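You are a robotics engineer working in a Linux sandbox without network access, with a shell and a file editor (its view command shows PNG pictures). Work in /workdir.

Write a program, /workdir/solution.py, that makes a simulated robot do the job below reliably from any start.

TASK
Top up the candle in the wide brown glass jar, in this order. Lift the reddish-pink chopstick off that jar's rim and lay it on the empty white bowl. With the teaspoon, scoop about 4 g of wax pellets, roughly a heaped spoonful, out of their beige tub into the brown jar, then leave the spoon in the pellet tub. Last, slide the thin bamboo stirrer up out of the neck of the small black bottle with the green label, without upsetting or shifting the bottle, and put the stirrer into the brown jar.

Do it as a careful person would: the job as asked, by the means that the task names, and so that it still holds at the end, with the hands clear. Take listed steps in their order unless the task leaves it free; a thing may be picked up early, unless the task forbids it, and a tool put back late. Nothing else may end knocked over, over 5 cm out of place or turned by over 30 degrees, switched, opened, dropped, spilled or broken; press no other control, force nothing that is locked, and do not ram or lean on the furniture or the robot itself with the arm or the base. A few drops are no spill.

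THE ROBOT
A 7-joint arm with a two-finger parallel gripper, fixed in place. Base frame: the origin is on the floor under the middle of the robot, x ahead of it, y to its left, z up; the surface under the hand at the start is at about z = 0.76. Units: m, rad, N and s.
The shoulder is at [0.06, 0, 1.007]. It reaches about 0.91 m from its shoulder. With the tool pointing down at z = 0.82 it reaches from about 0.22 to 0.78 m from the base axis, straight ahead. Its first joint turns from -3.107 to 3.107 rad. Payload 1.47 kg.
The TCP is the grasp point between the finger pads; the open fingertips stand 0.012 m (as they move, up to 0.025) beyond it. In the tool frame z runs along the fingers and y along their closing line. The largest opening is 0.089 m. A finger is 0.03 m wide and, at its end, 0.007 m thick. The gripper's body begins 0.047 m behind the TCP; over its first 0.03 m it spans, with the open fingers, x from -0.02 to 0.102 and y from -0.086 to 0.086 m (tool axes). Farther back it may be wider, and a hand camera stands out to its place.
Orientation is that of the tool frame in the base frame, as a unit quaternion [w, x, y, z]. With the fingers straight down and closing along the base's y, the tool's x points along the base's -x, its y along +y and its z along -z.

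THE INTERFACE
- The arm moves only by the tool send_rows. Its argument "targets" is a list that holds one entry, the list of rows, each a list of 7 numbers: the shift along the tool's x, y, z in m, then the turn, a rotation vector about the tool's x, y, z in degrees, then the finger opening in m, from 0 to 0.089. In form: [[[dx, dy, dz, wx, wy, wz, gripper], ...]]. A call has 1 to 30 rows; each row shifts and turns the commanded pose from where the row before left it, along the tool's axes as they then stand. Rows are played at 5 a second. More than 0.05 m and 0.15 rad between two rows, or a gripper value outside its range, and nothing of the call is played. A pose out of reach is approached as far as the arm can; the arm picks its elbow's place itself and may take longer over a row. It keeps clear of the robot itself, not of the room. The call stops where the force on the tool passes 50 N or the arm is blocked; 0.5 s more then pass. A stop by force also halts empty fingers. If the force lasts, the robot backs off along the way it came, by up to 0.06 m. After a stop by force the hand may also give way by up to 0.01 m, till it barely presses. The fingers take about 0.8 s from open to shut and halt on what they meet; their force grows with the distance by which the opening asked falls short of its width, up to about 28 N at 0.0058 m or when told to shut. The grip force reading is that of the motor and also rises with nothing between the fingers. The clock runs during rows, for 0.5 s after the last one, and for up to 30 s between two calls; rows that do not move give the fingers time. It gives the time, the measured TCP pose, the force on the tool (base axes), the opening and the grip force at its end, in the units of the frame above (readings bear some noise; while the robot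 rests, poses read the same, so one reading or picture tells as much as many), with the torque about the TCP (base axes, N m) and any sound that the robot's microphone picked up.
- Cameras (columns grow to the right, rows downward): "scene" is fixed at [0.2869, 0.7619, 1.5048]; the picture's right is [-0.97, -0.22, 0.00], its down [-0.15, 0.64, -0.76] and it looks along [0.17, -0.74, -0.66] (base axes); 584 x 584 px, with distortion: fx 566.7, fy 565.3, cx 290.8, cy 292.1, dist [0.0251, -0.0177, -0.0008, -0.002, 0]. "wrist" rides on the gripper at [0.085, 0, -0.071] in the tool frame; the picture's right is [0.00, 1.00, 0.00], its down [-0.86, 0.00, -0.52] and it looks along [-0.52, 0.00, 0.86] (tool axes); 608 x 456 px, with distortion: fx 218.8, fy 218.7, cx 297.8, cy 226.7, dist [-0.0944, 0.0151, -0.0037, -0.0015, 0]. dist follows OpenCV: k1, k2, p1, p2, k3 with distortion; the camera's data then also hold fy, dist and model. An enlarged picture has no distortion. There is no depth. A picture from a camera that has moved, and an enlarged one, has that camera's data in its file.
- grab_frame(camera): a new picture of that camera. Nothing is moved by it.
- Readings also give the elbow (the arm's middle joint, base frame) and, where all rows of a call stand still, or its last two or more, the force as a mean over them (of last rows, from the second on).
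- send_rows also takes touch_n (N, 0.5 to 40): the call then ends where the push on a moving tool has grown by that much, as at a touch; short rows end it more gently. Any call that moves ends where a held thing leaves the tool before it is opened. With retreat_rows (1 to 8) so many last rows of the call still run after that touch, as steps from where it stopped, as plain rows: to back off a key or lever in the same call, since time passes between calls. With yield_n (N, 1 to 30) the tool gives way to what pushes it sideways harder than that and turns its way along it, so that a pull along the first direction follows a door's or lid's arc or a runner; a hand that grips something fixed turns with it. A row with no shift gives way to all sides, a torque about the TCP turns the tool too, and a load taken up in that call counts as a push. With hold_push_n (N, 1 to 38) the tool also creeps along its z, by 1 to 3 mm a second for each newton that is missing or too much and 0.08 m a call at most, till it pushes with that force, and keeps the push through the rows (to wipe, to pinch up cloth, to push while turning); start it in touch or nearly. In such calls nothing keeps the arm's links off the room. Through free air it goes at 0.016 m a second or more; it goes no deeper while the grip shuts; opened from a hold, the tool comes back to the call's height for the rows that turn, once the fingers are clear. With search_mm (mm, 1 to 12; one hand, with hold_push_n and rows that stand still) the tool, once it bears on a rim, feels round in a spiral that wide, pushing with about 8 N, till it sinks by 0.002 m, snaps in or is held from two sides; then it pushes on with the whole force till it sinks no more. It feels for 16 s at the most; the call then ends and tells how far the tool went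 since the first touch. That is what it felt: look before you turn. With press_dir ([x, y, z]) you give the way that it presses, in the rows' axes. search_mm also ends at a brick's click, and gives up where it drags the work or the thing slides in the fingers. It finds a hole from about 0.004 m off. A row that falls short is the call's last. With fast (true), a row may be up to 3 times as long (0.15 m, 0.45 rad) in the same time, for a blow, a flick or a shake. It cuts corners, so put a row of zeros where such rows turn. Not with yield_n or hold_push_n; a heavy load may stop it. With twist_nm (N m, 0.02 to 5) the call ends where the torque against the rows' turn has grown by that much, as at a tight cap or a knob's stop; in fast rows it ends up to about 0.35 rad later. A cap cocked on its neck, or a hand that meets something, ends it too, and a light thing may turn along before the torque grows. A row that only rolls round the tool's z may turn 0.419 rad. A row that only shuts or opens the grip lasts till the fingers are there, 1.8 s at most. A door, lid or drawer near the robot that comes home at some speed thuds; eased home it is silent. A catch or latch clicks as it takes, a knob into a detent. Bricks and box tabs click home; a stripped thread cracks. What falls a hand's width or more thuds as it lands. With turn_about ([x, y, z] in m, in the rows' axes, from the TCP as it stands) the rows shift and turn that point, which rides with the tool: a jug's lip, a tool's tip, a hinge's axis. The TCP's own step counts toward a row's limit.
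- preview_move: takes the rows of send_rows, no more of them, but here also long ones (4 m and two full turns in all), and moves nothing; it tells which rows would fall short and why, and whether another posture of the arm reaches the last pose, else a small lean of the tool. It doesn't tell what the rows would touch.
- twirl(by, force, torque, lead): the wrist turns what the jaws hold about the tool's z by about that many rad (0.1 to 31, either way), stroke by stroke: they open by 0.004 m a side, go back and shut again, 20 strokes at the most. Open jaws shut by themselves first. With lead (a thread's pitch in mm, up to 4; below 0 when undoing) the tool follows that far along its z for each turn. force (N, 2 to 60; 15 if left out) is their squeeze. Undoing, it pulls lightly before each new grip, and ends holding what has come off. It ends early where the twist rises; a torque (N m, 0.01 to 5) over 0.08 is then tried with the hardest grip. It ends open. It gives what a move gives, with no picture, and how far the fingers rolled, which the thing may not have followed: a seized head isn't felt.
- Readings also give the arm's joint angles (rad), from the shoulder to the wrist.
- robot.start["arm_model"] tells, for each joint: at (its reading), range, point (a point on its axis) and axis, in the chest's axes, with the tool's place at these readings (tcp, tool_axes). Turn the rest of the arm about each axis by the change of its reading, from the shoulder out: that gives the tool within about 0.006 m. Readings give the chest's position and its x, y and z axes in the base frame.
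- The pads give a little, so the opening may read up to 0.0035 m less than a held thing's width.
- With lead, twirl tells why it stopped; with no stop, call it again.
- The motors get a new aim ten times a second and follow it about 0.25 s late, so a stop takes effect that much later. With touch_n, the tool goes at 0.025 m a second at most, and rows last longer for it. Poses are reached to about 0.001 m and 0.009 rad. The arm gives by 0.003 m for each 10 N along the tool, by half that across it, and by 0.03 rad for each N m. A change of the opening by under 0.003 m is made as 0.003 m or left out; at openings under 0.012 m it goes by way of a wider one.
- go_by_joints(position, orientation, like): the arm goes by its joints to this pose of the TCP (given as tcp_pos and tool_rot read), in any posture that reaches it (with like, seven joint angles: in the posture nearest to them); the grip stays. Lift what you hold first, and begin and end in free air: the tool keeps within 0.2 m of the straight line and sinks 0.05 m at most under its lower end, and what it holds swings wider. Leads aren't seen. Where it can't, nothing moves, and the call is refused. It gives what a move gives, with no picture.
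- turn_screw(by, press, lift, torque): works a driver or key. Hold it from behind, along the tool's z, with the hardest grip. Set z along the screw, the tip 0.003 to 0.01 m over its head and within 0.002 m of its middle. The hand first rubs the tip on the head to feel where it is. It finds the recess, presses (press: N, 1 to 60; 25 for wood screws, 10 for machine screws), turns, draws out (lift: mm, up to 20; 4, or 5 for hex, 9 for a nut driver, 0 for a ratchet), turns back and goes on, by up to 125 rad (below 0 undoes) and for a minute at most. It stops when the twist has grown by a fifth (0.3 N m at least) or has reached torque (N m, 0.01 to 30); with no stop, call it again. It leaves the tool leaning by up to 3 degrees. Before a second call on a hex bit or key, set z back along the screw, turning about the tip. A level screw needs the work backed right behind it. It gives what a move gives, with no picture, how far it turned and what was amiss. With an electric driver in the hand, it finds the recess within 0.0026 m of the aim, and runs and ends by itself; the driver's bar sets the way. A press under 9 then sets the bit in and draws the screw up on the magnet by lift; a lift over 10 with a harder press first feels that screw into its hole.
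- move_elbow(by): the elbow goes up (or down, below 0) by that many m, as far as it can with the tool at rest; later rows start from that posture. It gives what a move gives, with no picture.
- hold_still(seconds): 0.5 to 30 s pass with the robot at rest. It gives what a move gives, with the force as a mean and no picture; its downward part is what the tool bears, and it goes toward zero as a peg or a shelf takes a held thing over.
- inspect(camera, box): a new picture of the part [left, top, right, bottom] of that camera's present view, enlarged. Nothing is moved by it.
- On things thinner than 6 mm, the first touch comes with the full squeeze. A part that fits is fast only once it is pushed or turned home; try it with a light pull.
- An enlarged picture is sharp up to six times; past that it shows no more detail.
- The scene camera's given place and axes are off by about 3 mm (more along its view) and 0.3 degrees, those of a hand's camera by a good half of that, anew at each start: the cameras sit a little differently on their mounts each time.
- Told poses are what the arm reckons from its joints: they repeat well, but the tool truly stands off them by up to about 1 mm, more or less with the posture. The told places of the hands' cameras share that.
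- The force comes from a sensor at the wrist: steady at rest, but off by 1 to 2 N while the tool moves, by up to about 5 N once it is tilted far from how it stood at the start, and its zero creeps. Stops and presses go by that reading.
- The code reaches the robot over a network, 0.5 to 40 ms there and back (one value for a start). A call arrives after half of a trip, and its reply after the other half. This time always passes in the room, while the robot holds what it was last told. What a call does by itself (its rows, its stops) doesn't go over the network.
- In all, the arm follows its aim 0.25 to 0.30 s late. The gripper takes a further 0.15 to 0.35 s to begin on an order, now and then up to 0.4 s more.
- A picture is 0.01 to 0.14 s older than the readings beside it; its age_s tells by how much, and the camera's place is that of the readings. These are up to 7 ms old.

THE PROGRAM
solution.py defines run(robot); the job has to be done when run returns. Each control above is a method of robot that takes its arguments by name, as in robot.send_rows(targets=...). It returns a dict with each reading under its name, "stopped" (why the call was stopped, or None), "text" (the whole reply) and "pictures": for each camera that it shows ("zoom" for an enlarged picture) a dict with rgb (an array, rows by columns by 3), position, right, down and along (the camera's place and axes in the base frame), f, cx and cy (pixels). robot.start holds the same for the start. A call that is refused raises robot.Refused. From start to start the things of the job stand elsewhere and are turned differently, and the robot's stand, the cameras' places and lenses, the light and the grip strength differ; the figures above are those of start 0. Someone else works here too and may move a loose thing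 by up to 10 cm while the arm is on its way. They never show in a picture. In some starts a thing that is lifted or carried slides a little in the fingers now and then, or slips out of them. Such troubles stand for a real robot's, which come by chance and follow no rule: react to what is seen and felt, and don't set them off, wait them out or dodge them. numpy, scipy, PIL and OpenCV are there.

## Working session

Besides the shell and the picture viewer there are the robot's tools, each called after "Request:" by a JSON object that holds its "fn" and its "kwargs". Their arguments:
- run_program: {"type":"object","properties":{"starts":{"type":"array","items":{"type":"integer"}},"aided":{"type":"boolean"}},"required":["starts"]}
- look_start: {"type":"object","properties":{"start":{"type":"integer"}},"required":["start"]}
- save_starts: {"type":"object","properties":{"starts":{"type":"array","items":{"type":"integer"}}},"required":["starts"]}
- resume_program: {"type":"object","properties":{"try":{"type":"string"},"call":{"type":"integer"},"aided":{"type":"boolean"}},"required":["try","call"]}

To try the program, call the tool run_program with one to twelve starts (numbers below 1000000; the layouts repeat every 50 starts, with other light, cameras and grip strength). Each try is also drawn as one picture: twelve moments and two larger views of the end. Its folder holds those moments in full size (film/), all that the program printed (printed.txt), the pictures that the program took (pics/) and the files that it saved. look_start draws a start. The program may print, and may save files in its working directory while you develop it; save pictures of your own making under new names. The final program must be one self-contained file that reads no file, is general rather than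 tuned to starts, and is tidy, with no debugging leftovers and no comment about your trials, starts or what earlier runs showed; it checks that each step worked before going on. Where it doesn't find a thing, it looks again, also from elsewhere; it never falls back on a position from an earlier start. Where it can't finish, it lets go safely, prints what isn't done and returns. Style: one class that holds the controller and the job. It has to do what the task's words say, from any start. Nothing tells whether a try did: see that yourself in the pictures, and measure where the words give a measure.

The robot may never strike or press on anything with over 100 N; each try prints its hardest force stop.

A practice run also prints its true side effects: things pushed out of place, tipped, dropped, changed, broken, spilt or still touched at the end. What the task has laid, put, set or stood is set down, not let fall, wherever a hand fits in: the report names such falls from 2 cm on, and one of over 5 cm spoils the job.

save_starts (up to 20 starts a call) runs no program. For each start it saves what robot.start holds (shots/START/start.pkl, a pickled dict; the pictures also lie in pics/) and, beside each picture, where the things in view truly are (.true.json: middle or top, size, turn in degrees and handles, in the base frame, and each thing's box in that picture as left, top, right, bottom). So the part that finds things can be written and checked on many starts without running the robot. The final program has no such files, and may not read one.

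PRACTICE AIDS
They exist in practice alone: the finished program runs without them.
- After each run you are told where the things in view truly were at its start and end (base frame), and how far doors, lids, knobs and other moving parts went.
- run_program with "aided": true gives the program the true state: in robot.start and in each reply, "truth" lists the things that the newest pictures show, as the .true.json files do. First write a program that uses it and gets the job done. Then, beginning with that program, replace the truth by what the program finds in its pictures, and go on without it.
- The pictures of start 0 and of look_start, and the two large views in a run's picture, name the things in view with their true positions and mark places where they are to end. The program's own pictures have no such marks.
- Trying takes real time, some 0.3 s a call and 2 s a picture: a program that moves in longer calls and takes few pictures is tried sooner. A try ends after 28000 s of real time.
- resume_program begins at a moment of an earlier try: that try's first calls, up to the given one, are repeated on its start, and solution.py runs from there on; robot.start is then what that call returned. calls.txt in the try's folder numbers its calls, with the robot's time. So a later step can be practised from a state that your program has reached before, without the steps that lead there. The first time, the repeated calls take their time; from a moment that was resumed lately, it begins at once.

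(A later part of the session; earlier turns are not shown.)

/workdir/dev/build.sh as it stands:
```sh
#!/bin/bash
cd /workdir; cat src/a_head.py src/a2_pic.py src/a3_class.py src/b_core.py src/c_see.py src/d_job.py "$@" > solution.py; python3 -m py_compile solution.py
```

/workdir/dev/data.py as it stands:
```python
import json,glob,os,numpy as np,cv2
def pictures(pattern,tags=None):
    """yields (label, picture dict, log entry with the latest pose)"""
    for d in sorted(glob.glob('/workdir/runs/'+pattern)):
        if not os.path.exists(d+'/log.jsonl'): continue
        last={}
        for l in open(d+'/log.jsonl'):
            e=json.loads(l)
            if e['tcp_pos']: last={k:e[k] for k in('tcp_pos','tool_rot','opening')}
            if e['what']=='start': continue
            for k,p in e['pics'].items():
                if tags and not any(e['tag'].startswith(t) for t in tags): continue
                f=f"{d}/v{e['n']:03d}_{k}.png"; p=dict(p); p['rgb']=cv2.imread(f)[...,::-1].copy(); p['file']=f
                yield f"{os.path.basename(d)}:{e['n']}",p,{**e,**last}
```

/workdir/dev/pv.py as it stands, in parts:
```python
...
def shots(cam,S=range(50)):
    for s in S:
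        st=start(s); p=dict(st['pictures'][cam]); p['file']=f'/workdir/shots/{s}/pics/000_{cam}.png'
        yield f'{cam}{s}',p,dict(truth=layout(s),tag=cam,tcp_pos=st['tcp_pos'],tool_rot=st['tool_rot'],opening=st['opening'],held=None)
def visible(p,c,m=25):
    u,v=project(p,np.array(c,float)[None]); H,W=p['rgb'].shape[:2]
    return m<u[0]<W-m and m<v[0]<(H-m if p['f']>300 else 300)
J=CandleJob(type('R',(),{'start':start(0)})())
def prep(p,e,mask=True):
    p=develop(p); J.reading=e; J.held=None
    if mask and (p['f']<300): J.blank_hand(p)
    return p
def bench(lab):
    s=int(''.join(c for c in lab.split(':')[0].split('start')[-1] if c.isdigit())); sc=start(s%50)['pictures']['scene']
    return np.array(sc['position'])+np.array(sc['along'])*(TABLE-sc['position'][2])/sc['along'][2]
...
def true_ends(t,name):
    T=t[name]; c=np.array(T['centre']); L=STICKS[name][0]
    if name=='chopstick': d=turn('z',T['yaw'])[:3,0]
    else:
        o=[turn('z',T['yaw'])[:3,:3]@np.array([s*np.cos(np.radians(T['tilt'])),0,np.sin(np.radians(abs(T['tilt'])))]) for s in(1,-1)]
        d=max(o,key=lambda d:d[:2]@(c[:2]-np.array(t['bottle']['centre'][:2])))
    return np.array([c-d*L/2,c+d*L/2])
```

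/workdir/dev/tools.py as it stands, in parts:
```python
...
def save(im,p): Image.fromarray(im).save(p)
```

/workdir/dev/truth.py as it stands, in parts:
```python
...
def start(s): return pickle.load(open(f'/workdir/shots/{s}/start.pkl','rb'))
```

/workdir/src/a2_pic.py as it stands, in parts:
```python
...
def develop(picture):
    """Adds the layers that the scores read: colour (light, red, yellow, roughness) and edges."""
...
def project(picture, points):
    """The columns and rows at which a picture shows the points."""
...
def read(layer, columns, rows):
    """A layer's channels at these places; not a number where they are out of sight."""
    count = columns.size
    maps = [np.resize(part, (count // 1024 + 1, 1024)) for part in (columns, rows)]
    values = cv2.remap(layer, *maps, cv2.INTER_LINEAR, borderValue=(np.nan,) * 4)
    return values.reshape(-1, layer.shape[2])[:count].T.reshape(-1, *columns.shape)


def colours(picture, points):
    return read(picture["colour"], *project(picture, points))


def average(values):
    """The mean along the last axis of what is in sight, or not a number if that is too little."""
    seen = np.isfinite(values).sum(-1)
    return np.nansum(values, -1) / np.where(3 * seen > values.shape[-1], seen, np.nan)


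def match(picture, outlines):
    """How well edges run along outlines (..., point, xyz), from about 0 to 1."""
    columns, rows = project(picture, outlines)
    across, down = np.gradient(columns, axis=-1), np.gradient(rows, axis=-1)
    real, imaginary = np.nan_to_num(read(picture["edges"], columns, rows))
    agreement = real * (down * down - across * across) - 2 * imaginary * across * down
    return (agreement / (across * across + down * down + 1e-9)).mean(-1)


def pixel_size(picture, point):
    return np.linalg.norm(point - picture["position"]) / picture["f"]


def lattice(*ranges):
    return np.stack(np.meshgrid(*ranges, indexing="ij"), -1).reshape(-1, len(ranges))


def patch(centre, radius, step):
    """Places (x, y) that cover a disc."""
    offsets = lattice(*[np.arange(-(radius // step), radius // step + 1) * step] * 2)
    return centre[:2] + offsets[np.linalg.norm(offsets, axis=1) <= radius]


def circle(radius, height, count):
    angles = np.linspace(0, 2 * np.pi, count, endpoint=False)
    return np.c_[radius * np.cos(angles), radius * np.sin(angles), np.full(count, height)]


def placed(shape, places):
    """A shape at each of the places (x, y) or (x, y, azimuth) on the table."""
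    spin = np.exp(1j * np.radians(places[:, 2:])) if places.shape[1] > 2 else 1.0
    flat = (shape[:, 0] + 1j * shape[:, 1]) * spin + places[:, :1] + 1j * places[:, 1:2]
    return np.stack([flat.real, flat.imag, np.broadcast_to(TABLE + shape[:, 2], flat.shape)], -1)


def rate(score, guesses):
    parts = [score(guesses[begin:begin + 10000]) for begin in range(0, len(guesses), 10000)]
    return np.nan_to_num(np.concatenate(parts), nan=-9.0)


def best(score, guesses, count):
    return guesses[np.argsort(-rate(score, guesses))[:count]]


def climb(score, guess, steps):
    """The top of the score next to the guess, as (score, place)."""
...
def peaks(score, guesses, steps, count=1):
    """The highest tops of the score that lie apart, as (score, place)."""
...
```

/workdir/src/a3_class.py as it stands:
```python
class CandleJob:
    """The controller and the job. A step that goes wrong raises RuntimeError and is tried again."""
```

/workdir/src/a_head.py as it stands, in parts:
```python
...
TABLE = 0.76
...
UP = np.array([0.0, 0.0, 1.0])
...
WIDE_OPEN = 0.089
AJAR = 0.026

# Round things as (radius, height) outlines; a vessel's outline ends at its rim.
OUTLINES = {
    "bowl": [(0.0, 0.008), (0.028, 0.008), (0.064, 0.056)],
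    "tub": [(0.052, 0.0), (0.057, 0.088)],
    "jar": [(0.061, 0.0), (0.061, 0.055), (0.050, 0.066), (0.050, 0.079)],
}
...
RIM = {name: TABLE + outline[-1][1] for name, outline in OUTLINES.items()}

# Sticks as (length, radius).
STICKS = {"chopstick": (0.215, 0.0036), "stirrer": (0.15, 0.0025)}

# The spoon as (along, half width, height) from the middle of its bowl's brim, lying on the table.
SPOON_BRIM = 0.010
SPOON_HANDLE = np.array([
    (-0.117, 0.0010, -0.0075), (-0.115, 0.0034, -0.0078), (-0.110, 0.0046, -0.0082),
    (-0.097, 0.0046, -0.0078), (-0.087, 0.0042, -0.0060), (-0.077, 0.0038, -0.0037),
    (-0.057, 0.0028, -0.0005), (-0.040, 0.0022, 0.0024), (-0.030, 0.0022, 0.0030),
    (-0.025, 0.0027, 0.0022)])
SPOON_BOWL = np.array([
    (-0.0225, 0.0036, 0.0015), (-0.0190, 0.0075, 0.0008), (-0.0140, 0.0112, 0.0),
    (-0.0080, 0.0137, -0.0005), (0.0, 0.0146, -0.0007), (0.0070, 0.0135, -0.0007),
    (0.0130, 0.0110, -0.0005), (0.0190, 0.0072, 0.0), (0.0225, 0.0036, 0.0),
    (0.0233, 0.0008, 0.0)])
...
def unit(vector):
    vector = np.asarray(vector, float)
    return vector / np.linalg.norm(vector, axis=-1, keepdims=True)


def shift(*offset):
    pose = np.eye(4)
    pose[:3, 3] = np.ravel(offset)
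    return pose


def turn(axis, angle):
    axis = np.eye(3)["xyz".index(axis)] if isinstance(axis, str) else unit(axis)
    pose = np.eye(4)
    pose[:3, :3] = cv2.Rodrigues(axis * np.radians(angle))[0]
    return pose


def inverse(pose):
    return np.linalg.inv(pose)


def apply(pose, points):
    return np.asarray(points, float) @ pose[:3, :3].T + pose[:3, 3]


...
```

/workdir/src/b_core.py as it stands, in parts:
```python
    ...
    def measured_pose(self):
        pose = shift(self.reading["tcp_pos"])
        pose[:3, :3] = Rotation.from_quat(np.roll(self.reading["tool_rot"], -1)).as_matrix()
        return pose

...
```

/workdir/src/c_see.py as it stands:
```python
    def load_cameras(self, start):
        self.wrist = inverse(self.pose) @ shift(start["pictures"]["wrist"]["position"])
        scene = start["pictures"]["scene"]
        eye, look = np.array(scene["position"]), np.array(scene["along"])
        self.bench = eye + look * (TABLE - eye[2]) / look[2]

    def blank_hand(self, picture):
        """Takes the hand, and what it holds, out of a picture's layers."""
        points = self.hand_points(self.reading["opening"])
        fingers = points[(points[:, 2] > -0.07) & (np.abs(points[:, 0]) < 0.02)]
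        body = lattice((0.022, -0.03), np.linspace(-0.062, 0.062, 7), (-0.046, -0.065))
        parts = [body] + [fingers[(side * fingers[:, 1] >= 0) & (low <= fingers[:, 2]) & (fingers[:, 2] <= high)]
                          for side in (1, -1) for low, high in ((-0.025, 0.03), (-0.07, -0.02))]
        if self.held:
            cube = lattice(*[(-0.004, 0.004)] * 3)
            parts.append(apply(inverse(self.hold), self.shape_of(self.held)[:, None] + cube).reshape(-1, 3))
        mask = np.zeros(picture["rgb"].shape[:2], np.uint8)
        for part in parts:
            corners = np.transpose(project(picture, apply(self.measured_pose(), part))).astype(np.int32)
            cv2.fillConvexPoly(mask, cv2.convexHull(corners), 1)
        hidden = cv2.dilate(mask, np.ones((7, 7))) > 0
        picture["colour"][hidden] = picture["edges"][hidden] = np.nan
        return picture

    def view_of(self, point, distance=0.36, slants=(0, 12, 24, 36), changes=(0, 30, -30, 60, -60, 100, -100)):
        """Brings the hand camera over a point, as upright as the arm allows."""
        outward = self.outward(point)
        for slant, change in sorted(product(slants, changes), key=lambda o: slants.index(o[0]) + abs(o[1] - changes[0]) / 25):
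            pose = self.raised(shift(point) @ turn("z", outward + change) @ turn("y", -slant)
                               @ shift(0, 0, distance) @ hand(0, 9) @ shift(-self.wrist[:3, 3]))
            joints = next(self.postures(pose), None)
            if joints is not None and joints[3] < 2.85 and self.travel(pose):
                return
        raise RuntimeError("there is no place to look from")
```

```bash
cd /workdir; python3 - <<'E'
s=open('src/a2_pic.py').read()
s=s[:s.index('def match(picture')]+'''def match(picture, outlines):
    """How well edges run along outlines (..., point, xyz), from about 0 to 1."""
    columns, rows = project(picture, outlines)
    across, down = np.gradient(columns, axis=-1), np.gradient(rows, axis=-1)
    real, imaginary = read(picture["edges"], columns, rows)
    agreement = real * (down * down - across * across) - 2 * imaginary * across * down
    agreement /= across * across + down * down + 1e-9
    return np.nansum(agreement, -1) / np.maximum(np.isfinite(agreement).sum(-1), 0.7 * rows.shape[-1])


'''+s[s.index('def pixel_size'):]
a=s.index('def placed'); b=s.index('def rate')
s=s[:a]+'''def placed(shape, places, plane=shift(0, 0, TABLE)):
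    """A shape at each of the places (x, y) or (x, y, angle) in a plane."""
    spin = np.exp(1j * np.radians(places[:, 2:])) if places.shape[1] > 2 else 1.0
    flat = (shape[:, 0] + 1j * shape[:, 1]) * spin + places[:, :1] + 1j * places[:, 1:2]
    return apply(plane, np.stack([flat.real, flat.imag, np.broadcast_to(shape[:, 2], flat.shape)], -1))


def turned(places, step):
    """Each of the places (x, y) at every azimuth."""
    azimuths = np.arange(0, 360, step)
    return np.c_[np.repeat(places, len(azimuths), axis=0), np.tile(azimuths, len(places))]


'''+s[b:]
s+='''

def spoon_outline(margin=0.0):
    side = np.vstack([SPOON_HANDLE, SPOON_BOWL]) + (0, margin, 0)
    side = np.linspace(side[:-1], side[1:], 2, endpoint=False, axis=1).reshape(-1, 3)
    return np.vstack([side, side[::-1] * (1, -1, 1)])


def greyness(picture, inside, around, places):
    """How much less colour there is inside a shape than around it."""
    inside, around = (average(colours(picture, placed(shape, places))[1:3].sum(0)) for shape in (inside, around))
    return around - inside


def spoons_in(picture, centre, radius, count=1):
    """The likeliest places (x, y, azimuth) of the spoon's bowl around the centre, as (score, place)."""
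    brim = UP * SPOON_BRIM
    handle = SPOON_HANDLE[2:] + brim

    def bowl(places):
        return greyness(picture, circle(0.008, SPOON_BRIM, 8), circle(0.03, SPOON_BRIM, 12), places)

    def looks(places):
        beside = np.vstack([handle + (0, 0.007, 0), (handle + (0, 0.007, 0)) * (1, -1, 1)])
        return np.minimum(bowl(places), 1.5 * greyness(picture, handle * (1, 0, 1), beside, places))

    def score(places):
        return match(picture, placed(spoon_outline() + brim, places)) + np.clip(looks(places), -0.3, 0.3) - 0.3

    step = pixel_size(picture, np.r_[centre[:2], TABLE])
    guesses = best(looks, turned(best(bowl, patch(centre, radius, 0.004), 1500), 4), 5000)
    return peaks(score, guesses, (1.3 * step, 1.3 * step, 1.5), count)


def ridge(picture, name, ends, count=40):
    """From -1 to 1: how much of the way between pairs of ends runs along this kind of stick."""
    first, second = ends[..., :1, :], ends[..., 1:, :]
    points = first + (np.arange(count)[:, None] + 0.5) / count * (second - first)
    sight = points - picture["position"]
    side = unit(np.cross(second - first, sight))
    radius = STICKS[name][1]
    outer = 1.4 * radius + np.linalg.norm(sight, axis=-1, keepdims=True) / picture["f"]
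    left, near, far, right = (np.tensordot(TINTS[name], colours(picture, points + offset * side)[:3], 1)
                              for offset in (-outer, -0.4 * radius, 0.4 * radius, outer))
    return np.nan_to_num(np.tanh(np.minimum(near - left, far - right))).mean(-1)


def stick_score(picture, name, ends):
    """Highest where the ends are those of the stick, or of the part of it that shows."""
    columns, rows = project(picture, ends)
    length = np.hypot(np.diff(columns), np.diff(rows))[..., 0] * pixel_size(picture, ends.mean((0, 1)))
    return (ridge(picture, name, ends, 100) - 0.25) * length


def sticks_in(picture, name, centre, radius, count=1):
    """The likeliest sticks around the centre, as (score, their ends as if at the centre's height)."""
    piece = np.outer((-0.2, 0.2), (STICKS[name][0], 0, 0)) + UP * (centre[2] - TABLE)

    def spot(places):
        tint = np.tensordot(TINTS[name], colours(picture, placed(cross, places))[:3], 1)
        return tint[:, 0] - tint[:, 1:].reshape(-1, 2, 2).max(2).min(1)

    def ends(guesses):
        return np.insert(guesses.reshape(-1, 2, 2), 2, centre[2], axis=2)

    def score(guesses):
        return stick_score(picture, name, ends(guesses))

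    cross = np.vstack([(0, 0, piece[0, 2]), circle(0.01, piece[0, 2], 4)[[0, 2, 1, 3]]])
    guesses = turned(best(spot, patch(centre, radius, 0.002), 1500), 6)
    found = []
    for _, place in peaks(lambda places: ridge(picture, name, placed(piece, places), 12),
                          guesses[guesses[:, 2] < 180], (0.003, 0.003, 2), count + 2):
        first, second = placed(piece, place[None])[0, :, :2]
        spans = lattice(np.arange(-2, 0.5, 0.1), np.arange(0.55, 3, 0.1))
        guess = best(score, (first + spans[..., None] * (second - first)).reshape(-1, 4), 1)[0]
        value, guess = climb(score, guess, (0.002,) * 4)
        found.append((value / STICKS[name][0], ends(guess)[0]))
    return sorted(found, key=lambda top: -top[0])[:count]


def triangulate(first, second, name, ends):
    """Slides a stick's ends along the first picture's lines of sight to where the second shows it."""
    def at(heights):
        sight = ends - first["position"]
        return first["position"] + sight * ((heights - first["position"][2]) / sight[:, 2])[..., None]

    def score(heights):
        return (ridge(second, name, at(heights), 100) + ridge(second, name, at(heights) @ ..., 1))

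    return None


def bottle_looks(picture, places):
    """From -1 to 1: whether a small dark bottle stands at the places."""
    body = colours(picture, placed(np.vstack([circle(0.007, height, 4) for height in (0.015, 0.03, 0.042)]), places))
    around = colours(picture, placed(circle(0.035, 0.028, 12), places))
    darker = np.median(around[0], axis=-1) - np.median(body[0], axis=-1)
    return np.clip(np.minimum((darker - 0.5) / 0.6, (0.1 - np.median(body[1], axis=-1)) / 0.1), -1, 1)


def bottles_in(picture, centre, radius, count=1):
    """The likeliest places of the bottle with the stirrer in it, as (score, place)."""
    stirrer = np.array([(0.004, 0, 0.065), (0.019, 0, 0.148)])

    def score(places):
        return np.minimum(bottle_looks(picture, places), ridge(picture, "stirrer", placed(stirrer, places), 12))

    guesses = best(lambda places: bottle_looks(picture, places), patch(centre, radius, 0.003), 1000)
    return peaks(score, turned(guesses, 20), (0.003, 0.003, 10), count)
'''
a=s.index('def triangulate'); b=s.index('def bottle_looks')
s=s[:a]+'''def triangulate(first, second, name, ends):
    """Slides a stick's ends along the first picture's lines of sight to where the second shows it."""
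    def at(heights):
        sight = ends - first["position"]
        return first["position"] + sight * ((heights - first["position"][2]) / sight[:, 2])[..., None]

    def score(heights):
        return stick_score(second, name, at(heights))

    levels = np.arange(TABLE - 0.01, TABLE + 0.18, 0.003)
    heights = peaks(score, lattice(levels, levels), (0.002, 0.002))[0][1]
    for level in np.array([TABLE, RIM["bowl"], RIM["jar"]]) + STICKS[name][1]:
        if np.abs(heights - level).max() < 0.008:
            heights = np.full(2, level)
    return ridge(second, name, at(heights)), at(heights)


'''+s[b:]
open('src/a2_pic.py','w').write(s)
s=open('src/a_head.py').read()
s=s.replace('''# Sticks as (length, radius).
STICKS = {"chopstick": (0.215, 0.0036), "stirrer": (0.15, 0.0025)}
''','''# Sticks as (length, radius), and the mix of (light, red, yellow) in which they stand out.
STICKS = {"chopstick": (0.215, 0.0036), "stirrer": (0.15, 0.0025)}
TINTS = {"chopstick": (0.0, 5.0, -3.5), "stirrer": (2.0, -4.0, 0.0)}
''')
s=s.replace('''AJAR = 0.026
''','''AJAR = 0.026

# Straight edges of a wide-open finger in the tool frame, with y counted from its pad.
FINGER_EDGES = np.array([
    [(0.0108, 0.0, 0.0105), (-0.0112, 0.0, 0.0105)], [(-0.0137, 0.0, 0.008), (-0.0137, 0.0, -0.016)],
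    [(0.0133, 0.009, 0.010), (0.0133, 0.009, -0.002)], [(0.0133, 0.003, 0.0128), (0.0133, 0.008, 0.0128)]])
''')
open('src/a_head.py','w').write(s)
s=open('src/c_see.py').read()
a=s.index('    def load_cameras'); b=s.index('    def blank_hand')
s=s[:a]+'''    # ---------------------------------------------------------------- looking

    def load_cameras(self, start):
        """Notes where the bench is and, by the open fingers, how far the hand camera is off its told place."""
        scene, wrist = start["pictures"]["scene"], develop(start["pictures"]["wrist"])
        eye, look = np.array(scene["position"]), np.array(scene["along"])
        self.bench = eye + look * (TABLE - eye[2]) / look[2]
        self.wrist = apply(inverse(self.pose), wrist["position"])
        edges = np.linspace(FINGER_EDGES[:, 0], FINGER_EDGES[:, 1], 12, axis=1) + (0, self.grip / 2, 0)
        edges = np.vstack([edges, edges * (1, -1, 1)])

        def score(errors):
            return match(wrist, apply(self.pose, edges - errors[:, None, None])).mean(-1)

        value, error = peaks(score, lattice(*[np.arange(-0.007, 0.0075, 0.001)] * 3), (0.0006,) * 3)[0]
        self.camera_error = error if value > 0.45 else np.zeros(3)

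'''+s[b:]
s=s.replace('shift(-self.wrist[:3, 3])','shift(-self.wrist)')
open('src/c_see.py','w').write(s)
s=open('dev/pv.py').read()
s=s.replace('''def prep(p,e,mask=True):
    p=develop(p); J.reading=e; J.held=None
''','''import functools,re
@functools.cache
def camerr(s): return CandleJob(type('R',(),{'start':start(s)})()).camera_error
def prep(p,e,mask=True):
    p=develop(p); J.reading=e; J.held=None
    s=int(re.search(r'(?:start|shots/)(\\d+)',p['file']).group(1))
    if 'scene' not in p['file'] and s<50: p['position']=p['position']+J.measured_pose()[:3,:3]@camerr(s)
''')
open('dev/pv.py','w').write(s)
E
cat > dev/p7.py <<'E'
from pv import *
import collections
S=collections.defaultdict(list); t0=time.time()
src=[*shots('scene',range(0,50,2)),*pictures('013*',['survey','find spoon','confirm spoon'])]
for lab,p,e in src:
    p=prep(p,e); t=e['truth'].get('spoon')
    if not t: continue
    c=apply(shift(t['centre'])@turn('z',t['yaw']),(0.047,0,0)); near=' ' in e['tag']
    if not visible(p,c,30): continue
    tops=spoons_in(p,c+0.005 if near else bench(lab),0.15 if near else 0.65,2)
    good=[(v,g) for v,g in tops if np.linalg.norm(g[:2]-c[:2])<0.02 and abs((g[2]-t['yaw']+180)%360-180)<15]; bad=[v for v,g in tops if np.linalg.norm(g[:2]-c[:2])>0.02]
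    err=[9,9,9]
    if good: g=good[0][1]; err=[*(turn('z',-t['yaw'])[:2,:2]@(g[:2]-c[:2])*1000),(g[2]-t['yaw']+180)%360-180]
    S[e['tag'][:4]].append([good[0][0] if good else -1,max(bad,default=-1),*err])
    if S[e['tag'][:4]][-1][0]<max(bad,default=-1) or not good: print('miss',lab,[(round(v,2),(g-(*c[:2],t['yaw'])).round(2).tolist()) for v,g in tops])
for k in sorted(S): a=np.array(S[k]); print(k,len(a),'true',np.percentile(a[:,0],[0,10,50]).round(2),'false',np.percentile(a[:,1],[50,90,100]).round(2),'err',np.percentile(a[:,2:],[10,50,90],axis=0).T.round(1).tolist())
print(time.time()-t0)
E
OMP_NUM_THREADS=1 python3 dev/p7.py
```

```text
miss scene4 [(np.float64(0.43), [0.33, 0.25, 412.94]), (np.float64(0.41), [0.0, 0.0, 359.44])]
miss scene34 [(np.float64(0.47), [0.53, 0.01, 369.0]), (np.float64(0.47), [-0.0, 0.0, 360.25])]
miss 013_start3:2 [(np.float64(0.43), [0.15, 0.48, -3.94]), (np.float64(0.28), [0.41, 0.59, 169.62])]
miss 013_start8:4 [(np.float64(0.47), [0.35, 0.31, 319.94]), (np.float64(0.45), [0.0, 0.0, 361.44])]
miss 013_start9:2 [(np.float64(0.49), [-0.02, 0.35, 261.12]), (np.float64(0.46), [-0.0, 0.0, 1.12])]
conf 17 true [0.38 0.41 0.57] false [-1. -1. -1.] err [[-0.2, 0.3, 1.2], [-1.5, -0.1, 1.0], [-1.1, -0.1, 0.5]]
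find 9 true [0.47 0.5  0.54] false [-1. -1. -1.] err [[-1.2, -0.0, 0.5], [-0.6, 0.4, 2.2], [-0.4, 0.2, 1.0]]
scen 25 true [0.35 0.43 0.47] false [0.35 0.44 0.47] err [[-3.7, -0.4, 4.0], [-4.8, -0.3, 4.5], [-0.8, -0.1, 1.1]]
surv 7 true [-1.   -0.15  0.46] false [0.42 0.48 0.49] err [[-2.0, -0.1, 4.0], [0.2, 2.3, 5.2], [0.1, 1.0, 4.5]]
32.49940538406372
```

```bash
cd /workdir; cat > dev/p8.py <<'E'
from pv import *
from PIL import Image
tiles=[]
def tile(p,pts,h,size=450):
    u,v=project(p,pts); cu,cv=int(np.mean([u.min(),u.max()])),int(np.mean([v.min(),v.max()])); k=size/(2*h)
    im=np.array(Image.fromarray(p['rgb']).crop((cu-h,cv-h,cu+h,cv+h)).resize((size,size),Image.LANCZOS))
    for a,b in zip(u.ravel(),v.ravel()): cv2.circle(im,(int((a+.5-cu+h)*k),int((b+.5-cv+h)*k)),1,(255,0,255),-1)
    tiles.append(im)
def show(cols):
    while len(tiles)%cols: tiles.append(tiles[0]*0)
    Image.fromarray(np.vstack([np.hstack(tiles[i:i+cols]) for i in range(0,len(tiles),cols)])).save('/workdir/dev/m1.png')
if __name__=='__main__':
  for lab,p,e in [*shots('scene',[4,34]),*pictures('013_start[89]',['survey'])]:
    p=prep(p,e); g=spoons_in(p,bench(lab),0.65)[0][1]; tile(p,placed(spoon_outline()+UP*SPOON_BRIM,g[None])[0],45)
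  for lab,p,e in pictures('013_start[25]',['confirm spoon']):
    p=prep(p,e); t=e['truth']['spoon']; g=spoons_in(p,apply(shift(t['centre'])@turn('z',t['yaw']),(0.047,0,0)),0.02)[0][1]; tile(p,placed(spoon_outline()+UP*SPOON_BRIM,g[None])[0],110 if len(tiles)%2==0 else 150)
  show(4)
E
OMP_NUM_THREADS=1 python3 dev/p8.py
```

```text
(no output)
```

View /workdir/dev/m1.png

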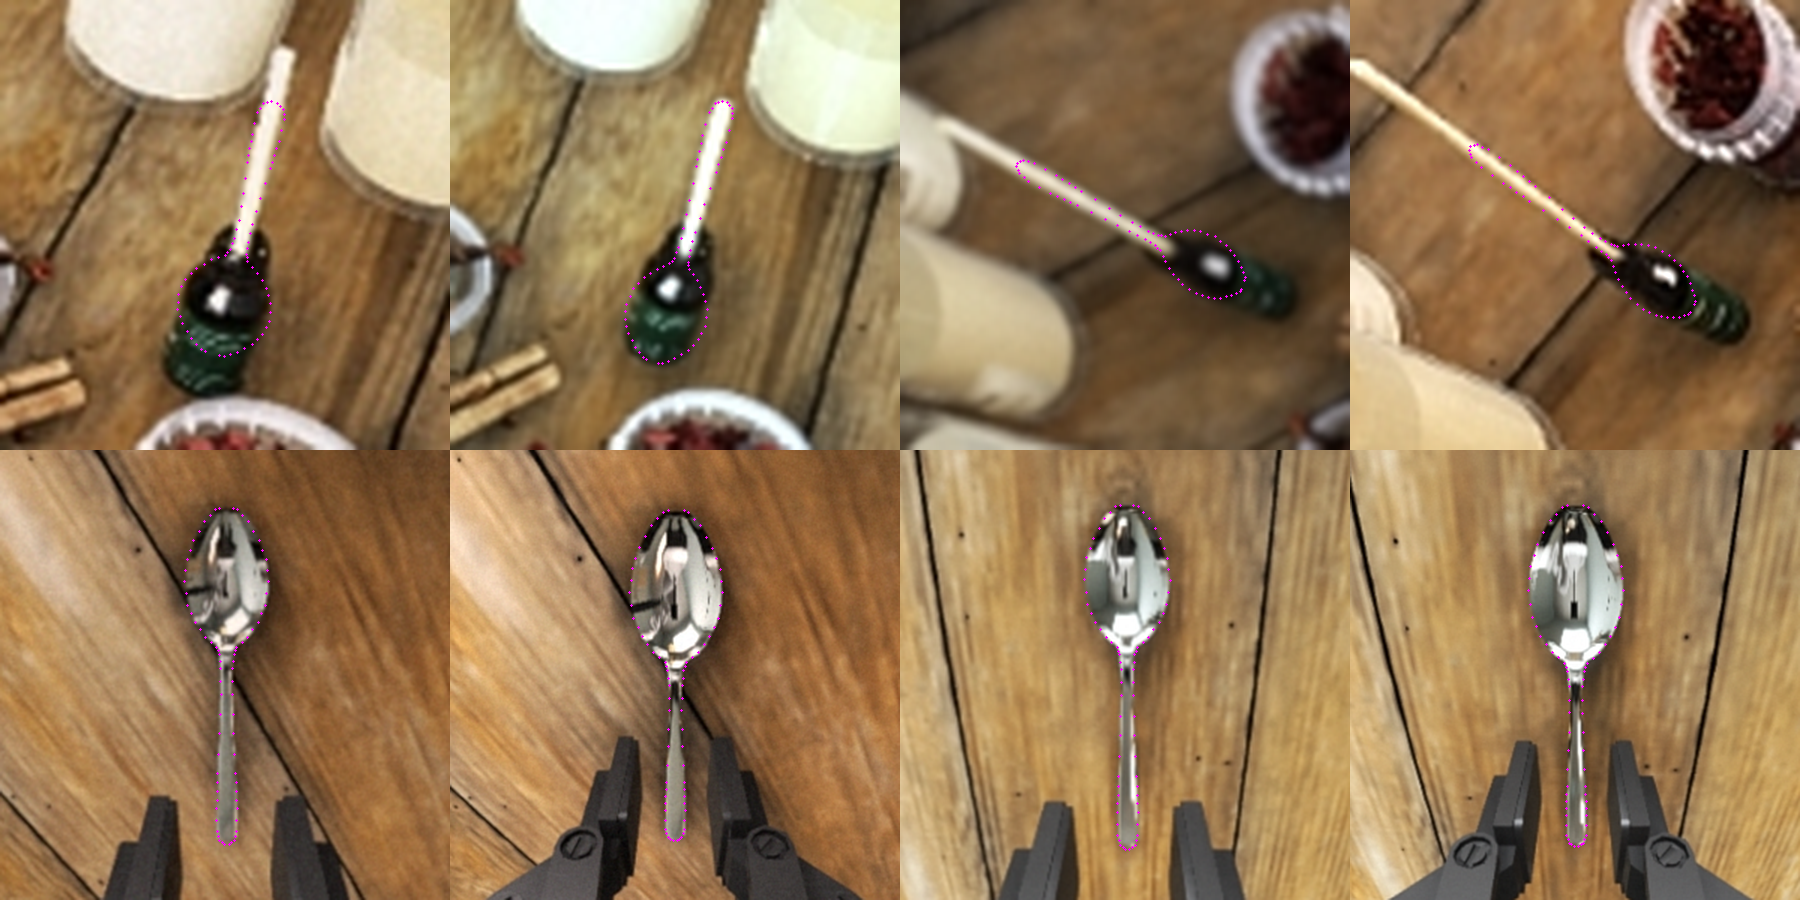

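```bash
cd /workdir; python3 - <<'E'
s=open('src/a2_pic.py').read()
a=s.index('def greyness'); b=s.index('def spoons_in')
s=s[:a]+'''def steeliness(picture, inside, around, places):
    """How much greyer a shape is than its surroundings; below 0 if it is far darker, too."""
    light, red, yellow, _ = np.subtract(*(average(colours(picture, placed(shape, places))) for shape in (around, inside)))
    return np.minimum(red + yellow, 0.9 - light)


'''+s[b:]
s=s.replace('greyness(','steeliness(')
open('src/a2_pic.py','w').write(s)
E
OMP_NUM_THREADS=1 python3 dev/p7.py > dev/o7.txt &
cat > dev/p9.py <<'E'
from pv import *
import collections
S=collections.defaultdict(list); t0=time.time()
src=[*shots('scene',range(0,50,2)),*pictures('013*',['survey','find jar','find stirrer','zoom stirrer'])]
for lab,p,e in src:
    p=prep(p,e); t=e['truth'].get('bottle')
    if not t or e['truth'].get('stirrer',{'tilt':80})['tilt']<70: continue
    c=np.array(t['centre'])
    if not visible(p,c+UP*0.06,20): continue
    near='stirrer' in e['tag']
    tops=bottles_in(p,c if near else bench(lab),0.15 if near else 0.65,2)
    good=[(v,g) for v,g in tops if np.linalg.norm(g[:2]-c[:2])<0.025]; bad=[v for v,g in tops if np.linalg.norm(g[:2]-c[:2])>0.025]
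    S[e['tag']].append([good[0][0] if good else -1,max(bad,default=-1),np.linalg.norm(good[0][1][:2]-c[:2])*1000 if good else 99,bottle_looks(p,c[None,:2])[0]])
    if S[e['tag']][-1][0]<max(bad,default=-1) or not good: print('miss',lab,[(round(float(v),2),(g[:2]-c[:2]).round(2).tolist()) for v,g in tops])
for k in sorted(S): a=np.array(S[k]); print(k,len(a),'true',np.percentile(a[:,0],[0,10,50]).round(2),'false',np.percentile(a[:,1],[50,90,100]).round(2),'err',np.percentile(a[:,2],[50,90]).round(1),'looks',np.nanpercentile(a[:,3],[0,10,50]).round(2))
print(time.time()-t0)
E
OMP_NUM_THREADS=1 python3 dev/p9.py; wait; cat dev/o7.txt
```

```text
miss scene24 [(0.08, [-0.14, -0.54]), (0.02, [-0.1, -0.54])]
miss scene26 [(0.4, [-0.24, -0.61]), (0.29, [-0.19, -0.58])]
miss 013_start8:4 [(0.48, [-0.41, -0.46]), (0.43, [-0.39, -0.46])]
find jar 21 true [0.6  0.64 0.74] false [0.24 0.44 0.47] err [3.2 6.1] looks [-0.32  0.09  0.49]
find stirrer 16 true [0.26 0.36 0.62] false [-0.15  0.02  0.17] err [ 6.2 15.4] looks [-0.6  -0.35  0.02]
scene 25 true [-1.    0.25  0.6 ] false [0.15 0.35 0.55] err [13.3 24. ] looks [-0.92 -0.39  0.02]
survey 5 true [-1.   -0.47  0.43] false [0.25 0.4  0.48] err [13.7 65.3] looks [0.03 0.05 0.15]
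zoom stirrer 16 true [-0.01  0.25  0.62] false [-1. -1. -1.] err [10.1 15. ] looks [-0.99 -0.45  0.02]
21.531062841415405
miss scene34 [(np.float64(0.47), [0.53, 0.01, 369.19]), (np.float64(0.47), [-0.0, 0.0, 360.25])]
miss 013_start3:2 [(np.float64(0.43), [0.15, 0.48, -3.94]), (np.float64(0.28), [0.41, 0.59, 169.62])]
miss 013_start8:4 [(np.float64(0.47), [0.35, 0.31, 319.94]), (np.float64(0.45), [0.0, 0.0, 361.44])]
miss 013_start9:2 [(np.float64(0.49), [-0.02, 0.35, 261.12]), (np.float64(0.46), [-0.0, 0.0, 1.12])]
conf 17 true [0.38 0.41 0.57] false [-1. -1. -1.] err [[-0.2, 0.3, 1.2], [-1.5, -0.1, 1.0], [-1.1, -0.1, 0.5]]
find 9 true [0.47 0.5  0.54] false [-1. -1. -1.] err [[-1.2, -0.0, 0.5], [-0.6, 0.4, 2.2], [-0.4, 0.2, 1.0]]
scen 25 true [0.35 0.43 0.47] false [0.32 0.43 0.47] err [[-3.7, -0.4, 4.0], [-4.8, -0.3, 4.5], [-0.8, -0.1, 1.1]]
surv 7 true [-1.   -0.15  0.46] false [0.42 0.48 0.49] err [[-2.0, -0.1, 4.0], [0.2, 2.3, 5.2], [0.1, 1.0, 4.5]]
34.969260931015015
```

```bash
cd /workdir; cat > dev/p10.py <<'E'
from pv import *
import collections
S=collections.defaultdict(list)
src=[*shots('scene',range(0,50,2)),*pictures('013*',['survey','find jar','find spoon','confirm sp','find stirrer','zoom stirrer','confirm stirrer'])]
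for lab,p,e in src:
    p=prep(p,e); t=e['truth'].get('bottle')
    if t and visible(p,t['centre'],20) and e['truth'].get('stirrer',{'tilt':80})['tilt']>70:
        c=np.array(t['centre'])[None,:2]
        lo=np.median(colours(p,placed(np.vstack([circle(0.005,h,4) for h in (0.008,0.015,0.022)]),c)),-1)[:,0]
        hi=np.median(colours(p,placed(np.vstack([circle(0.006,h,4) for h in (0.03,0.037,0.044)]),c)),-1)[:,0]
        ar=np.nanmedian(colours(p,placed(circle(0.035,0.028,12),c)),-1)[:,0]
        S['bottle '+e['tag']].append([*lo[:3],*hi[:3],ar[0]-lo[0],ar[0]-hi[0]])
    t=e['truth'].get('spoon')
    if t and not e['held'] and t['centre'][2]<0.78:
        c=apply(shift(t['centre'])@turn('z',t['yaw']),(0.047,0,0))
        if visible(p,c,20) and 'stirrer' not in e['tag']:
            i=colours(p,placed(circle(0.008,0.01,8),c[None,:2]))[:,0]; a=colours(p,placed(circle(0.03,0.01,12),c[None,:2]))[:,0]
            S['spoon '+e['tag']].append([*i.mean(1),a[0].mean()-i[0].mean()])
for k in sorted(S): print(k,len(S[k]),np.nanpercentile(S[k],[5,50,95],axis=0).T.round(2).tolist())
E
OMP_NUM_THREADS=1 python3 dev/p10.py
```

```text
bottle confirm stirrer 16 [[4.12, 4.62, 5.11], [0.06, 0.08, 0.15], [0.13, 0.2, 0.29], [3.92, 4.25, 4.46], [0.08, 0.1, 0.15], [0.17, 0.22, 0.26], [-0.49, -0.11, 0.39], [0.04, 0.29, 0.66]]
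bottle find jar 21 [[3.76, 3.92, 4.02], [-0.25, -0.19, -0.07], [0.18, 0.24, 0.29], [3.5, 3.7, 3.81], [0.03, 0.05, 0.13], [0.01, 0.08, 0.1], [0.55, 0.65, 0.71], [0.76, 0.88, 0.95]]
bottle find spoon 1 [[3.89, 3.89, 3.89], [-0.19, -0.19, -0.19], [0.28, 0.28, 0.28], [3.75, 3.75, 3.75], [0.05, 0.05, 0.05], [0.03, 0.03, 0.03], [0.6, 0.6, 0.6], [0.74, 0.74, 0.74]]
bottle find stirrer 16 [[3.4, 3.68, 3.96], [-0.08, 0.03, 0.1], [0.17, 0.24, 0.3], [3.48, 3.63, 3.8], [0.04, 0.08, 0.17], [0.04, 0.08, 0.15], [0.57, 0.8, 0.95], [0.74, 0.83, 0.98]]
bottle scene 25 [[3.46, 3.8, 4.13], [-0.27, 0.0, 0.11], [0.16, 0.21, 0.29], [3.47, 3.78, 4.15], [0.03, 0.11, 0.17], [0.07, 0.14, 0.26], [0.45, 0.8, 1.11], [0.41, 0.78, 1.04]]
bottle survey 5 [[3.6, 3.83, 3.99], [-0.13, -0.08, 0.04], [0.17, 0.24, 0.34], [3.53, 3.69, 3.99], [0.05, 0.08, 0.13], [0.07, 0.11, 0.15], [0.45, 0.48, 0.96], [0.5, 0.69, 0.89]]
bottle zoom stirrer 16 [[3.72, 3.89, 4.09], [0.0, 0.08, 0.18], [0.24, 0.32, 0.41], [3.75, 3.92, 4.01], [0.03, 0.11, 0.16], [0.05, 0.12, 0.17], [0.84, 1.02, 1.19], [0.87, 0.98, 1.14]]
spoon confirm spoon 17 [[4.82, 4.99, 5.15], [-0.04, -0.01, 0.05], [-0.01, 0.04, 0.09], [0.04, 0.06, 0.08], [-0.37, -0.25, 0.08]]
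spoon find jar 13 [[4.7, 4.92, 5.04], [-0.03, -0.02, 0.07], [-0.01, 0.02, 0.1], [0.07, 0.09, 0.12], [-0.43, -0.22, 0.04]]
spoon find spoon 9 [[4.77, 4.84, 4.98], [-0.03, -0.01, 0.05], [-0.0, 0.04, 0.09], [0.08, 0.09, 0.1], [-0.33, -0.1, 0.08]]
spoon scene 25 [[4.55, 4.95, 5.17], [-0.02, 0.02, 0.08], [0.01, 0.06, 0.15], [0.07, 0.11, 0.13], [-0.46, -0.13, 0.06]]
spoon survey 7 [[4.75, 4.91, 5.04], [-0.02, -0.0, 0.05], [0.01, 0.05, 0.09], [0.09, 0.11, 0.12], [-0.21, -0.12, -0.02]]
```

```bash
cd /workdir; python3 - <<'E'
s=open('src/a2_pic.py').read()
a=s.index('def steeliness'); b=s.index('def spoons_in')
s=s[:a]+'''def contrast(picture, inside, around, places):
    """By how much the surroundings of a shape are lighter, redder, yellower and rougher than it."""
    return np.subtract(*(average(colours(picture, placed(shape, places))) for shape in (around, inside)))


'''+s[b:]
s=s.replace('''        return steeliness(picture, circle(0.008, SPOON_BRIM, 8), circle(0.03, SPOON_BRIM, 12), places)
''','''        light, red, yellow, _ = contrast(picture, circle(0.008, SPOON_BRIM, 8), circle(0.03, SPOON_BRIM, 12), places)
        return np.minimum(red + yellow, 0.7 - 2 * light)
''')
s=s.replace("1.5 * steeliness(picture, handle * (1, 0, 1), beside, places))","1.5 * contrast(picture, handle * (1, 0, 1), beside, places)[1:3].sum(0))")
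a=s.index('def bottle_looks'); b=s.index('def bottles_in')
s=s[:a]+'''def bottle_looks(picture, places):
    """From -1 to 1: whether a small dark bottle with a green label stands at the places."""
    label, glass, around = (np.median(colours(picture, placed(shape, places)), axis=-1) for shape in (
        circle(0.005, 0.014, 7), circle(0.006, 0.037, 7), circle(0.035, 0.028, 13)))
    darker = around[0] - np.maximum(label[0], glass[0])
    return np.clip(np.min([(darker - 0.15) / 0.5, (0.28 - glass[1]) / 0.12, (label[2] - label[1]) / 0.15], axis=0), -1, 1)


'''+s[b:]
open('src/a2_pic.py','w').write(s)
E
OMP_NUM_THREADS=1 python3 dev/p7.py > dev/o7.txt &
OMP_NUM_THREADS=1 python3 dev/p9.py; wait; cat dev/o7.txt
cat > dev/p11.py <<'E'
from p8 import *
for lab,p,e in pictures('013_start[23569]',['confirm stirrer']):
    p=prep(p,e); c=np.array(e['truth']['bottle']['centre'])
    tile(p,np.vstack([placed(circle(0.013,0.038,16),c[None,:2])[0],true_ends(e['truth'],'stirrer')[1:]]),40,360)
tiles[:]=tiles[0::2]+tiles[1::2]
show(5)
E
python3 dev/p11.py
```

```text
miss scene18 [(0.65, [0.04, -0.0]), (0.64, [0.03, -0.0])]
find jar 21 true [0.97 0.98 0.99] false [-1.    0.66  0.89] err [4.  7.2] looks [0.73 0.79 0.95]
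find stirrer 16 true [0.74 0.76 0.89] false [0.33 0.43 0.46] err [4.6 9.5] looks [0.6 0.8 1. ]
scene 25 true [-1.    0.44  0.86] false [0.44 0.71 0.8 ] err [10.2 21.2] looks [0.2  0.3  0.84]
survey 5 true [0.85 0.87 0.9 ] false [-1.   -0.09  0.51] err [12.6 17.5] looks [0.29 0.37 0.49]
zoom stirrer 16 true [0.73 0.82 0.88] false [0.19 0.3  0.38] err [ 6.9 12.3] looks [0.82 0.96 1.  ]
29.082016944885254
miss 013_start3:2 [(np.float64(0.43), [0.15, 0.48, -3.94]), (np.float64(0.27), [0.15, 0.53, 13.44])]
conf 17 true [0.38 0.41 0.57] false [-1. -1. -1.] err [[-0.2, 0.3, 1.2], [-1.5, -0.1, 1.0], [-1.1, -0.1, 0.5]]
find 9 true [0.47 0.5  0.54] false [-1. -1. -1.] err [[-1.2, -0.0, 0.5], [-0.6, 0.4, 2.2], [-0.4, 0.2, 1.0]]
scen 25 true [0.35 0.43 0.47] false [0.31 0.4  0.46] err [[-3.7, -0.4, 4.0], [-4.8, -0.3, 4.5], [-0.8, -0.1, 1.1]]
surv 7 true [-1.   -0.15  0.46] false [0.34 0.4  0.43] err [[-2.0, -0.1, 4.0], [0.2, 2.3, 5.2], [0.1, 1.0, 4.5]]
35.08582258224487
```

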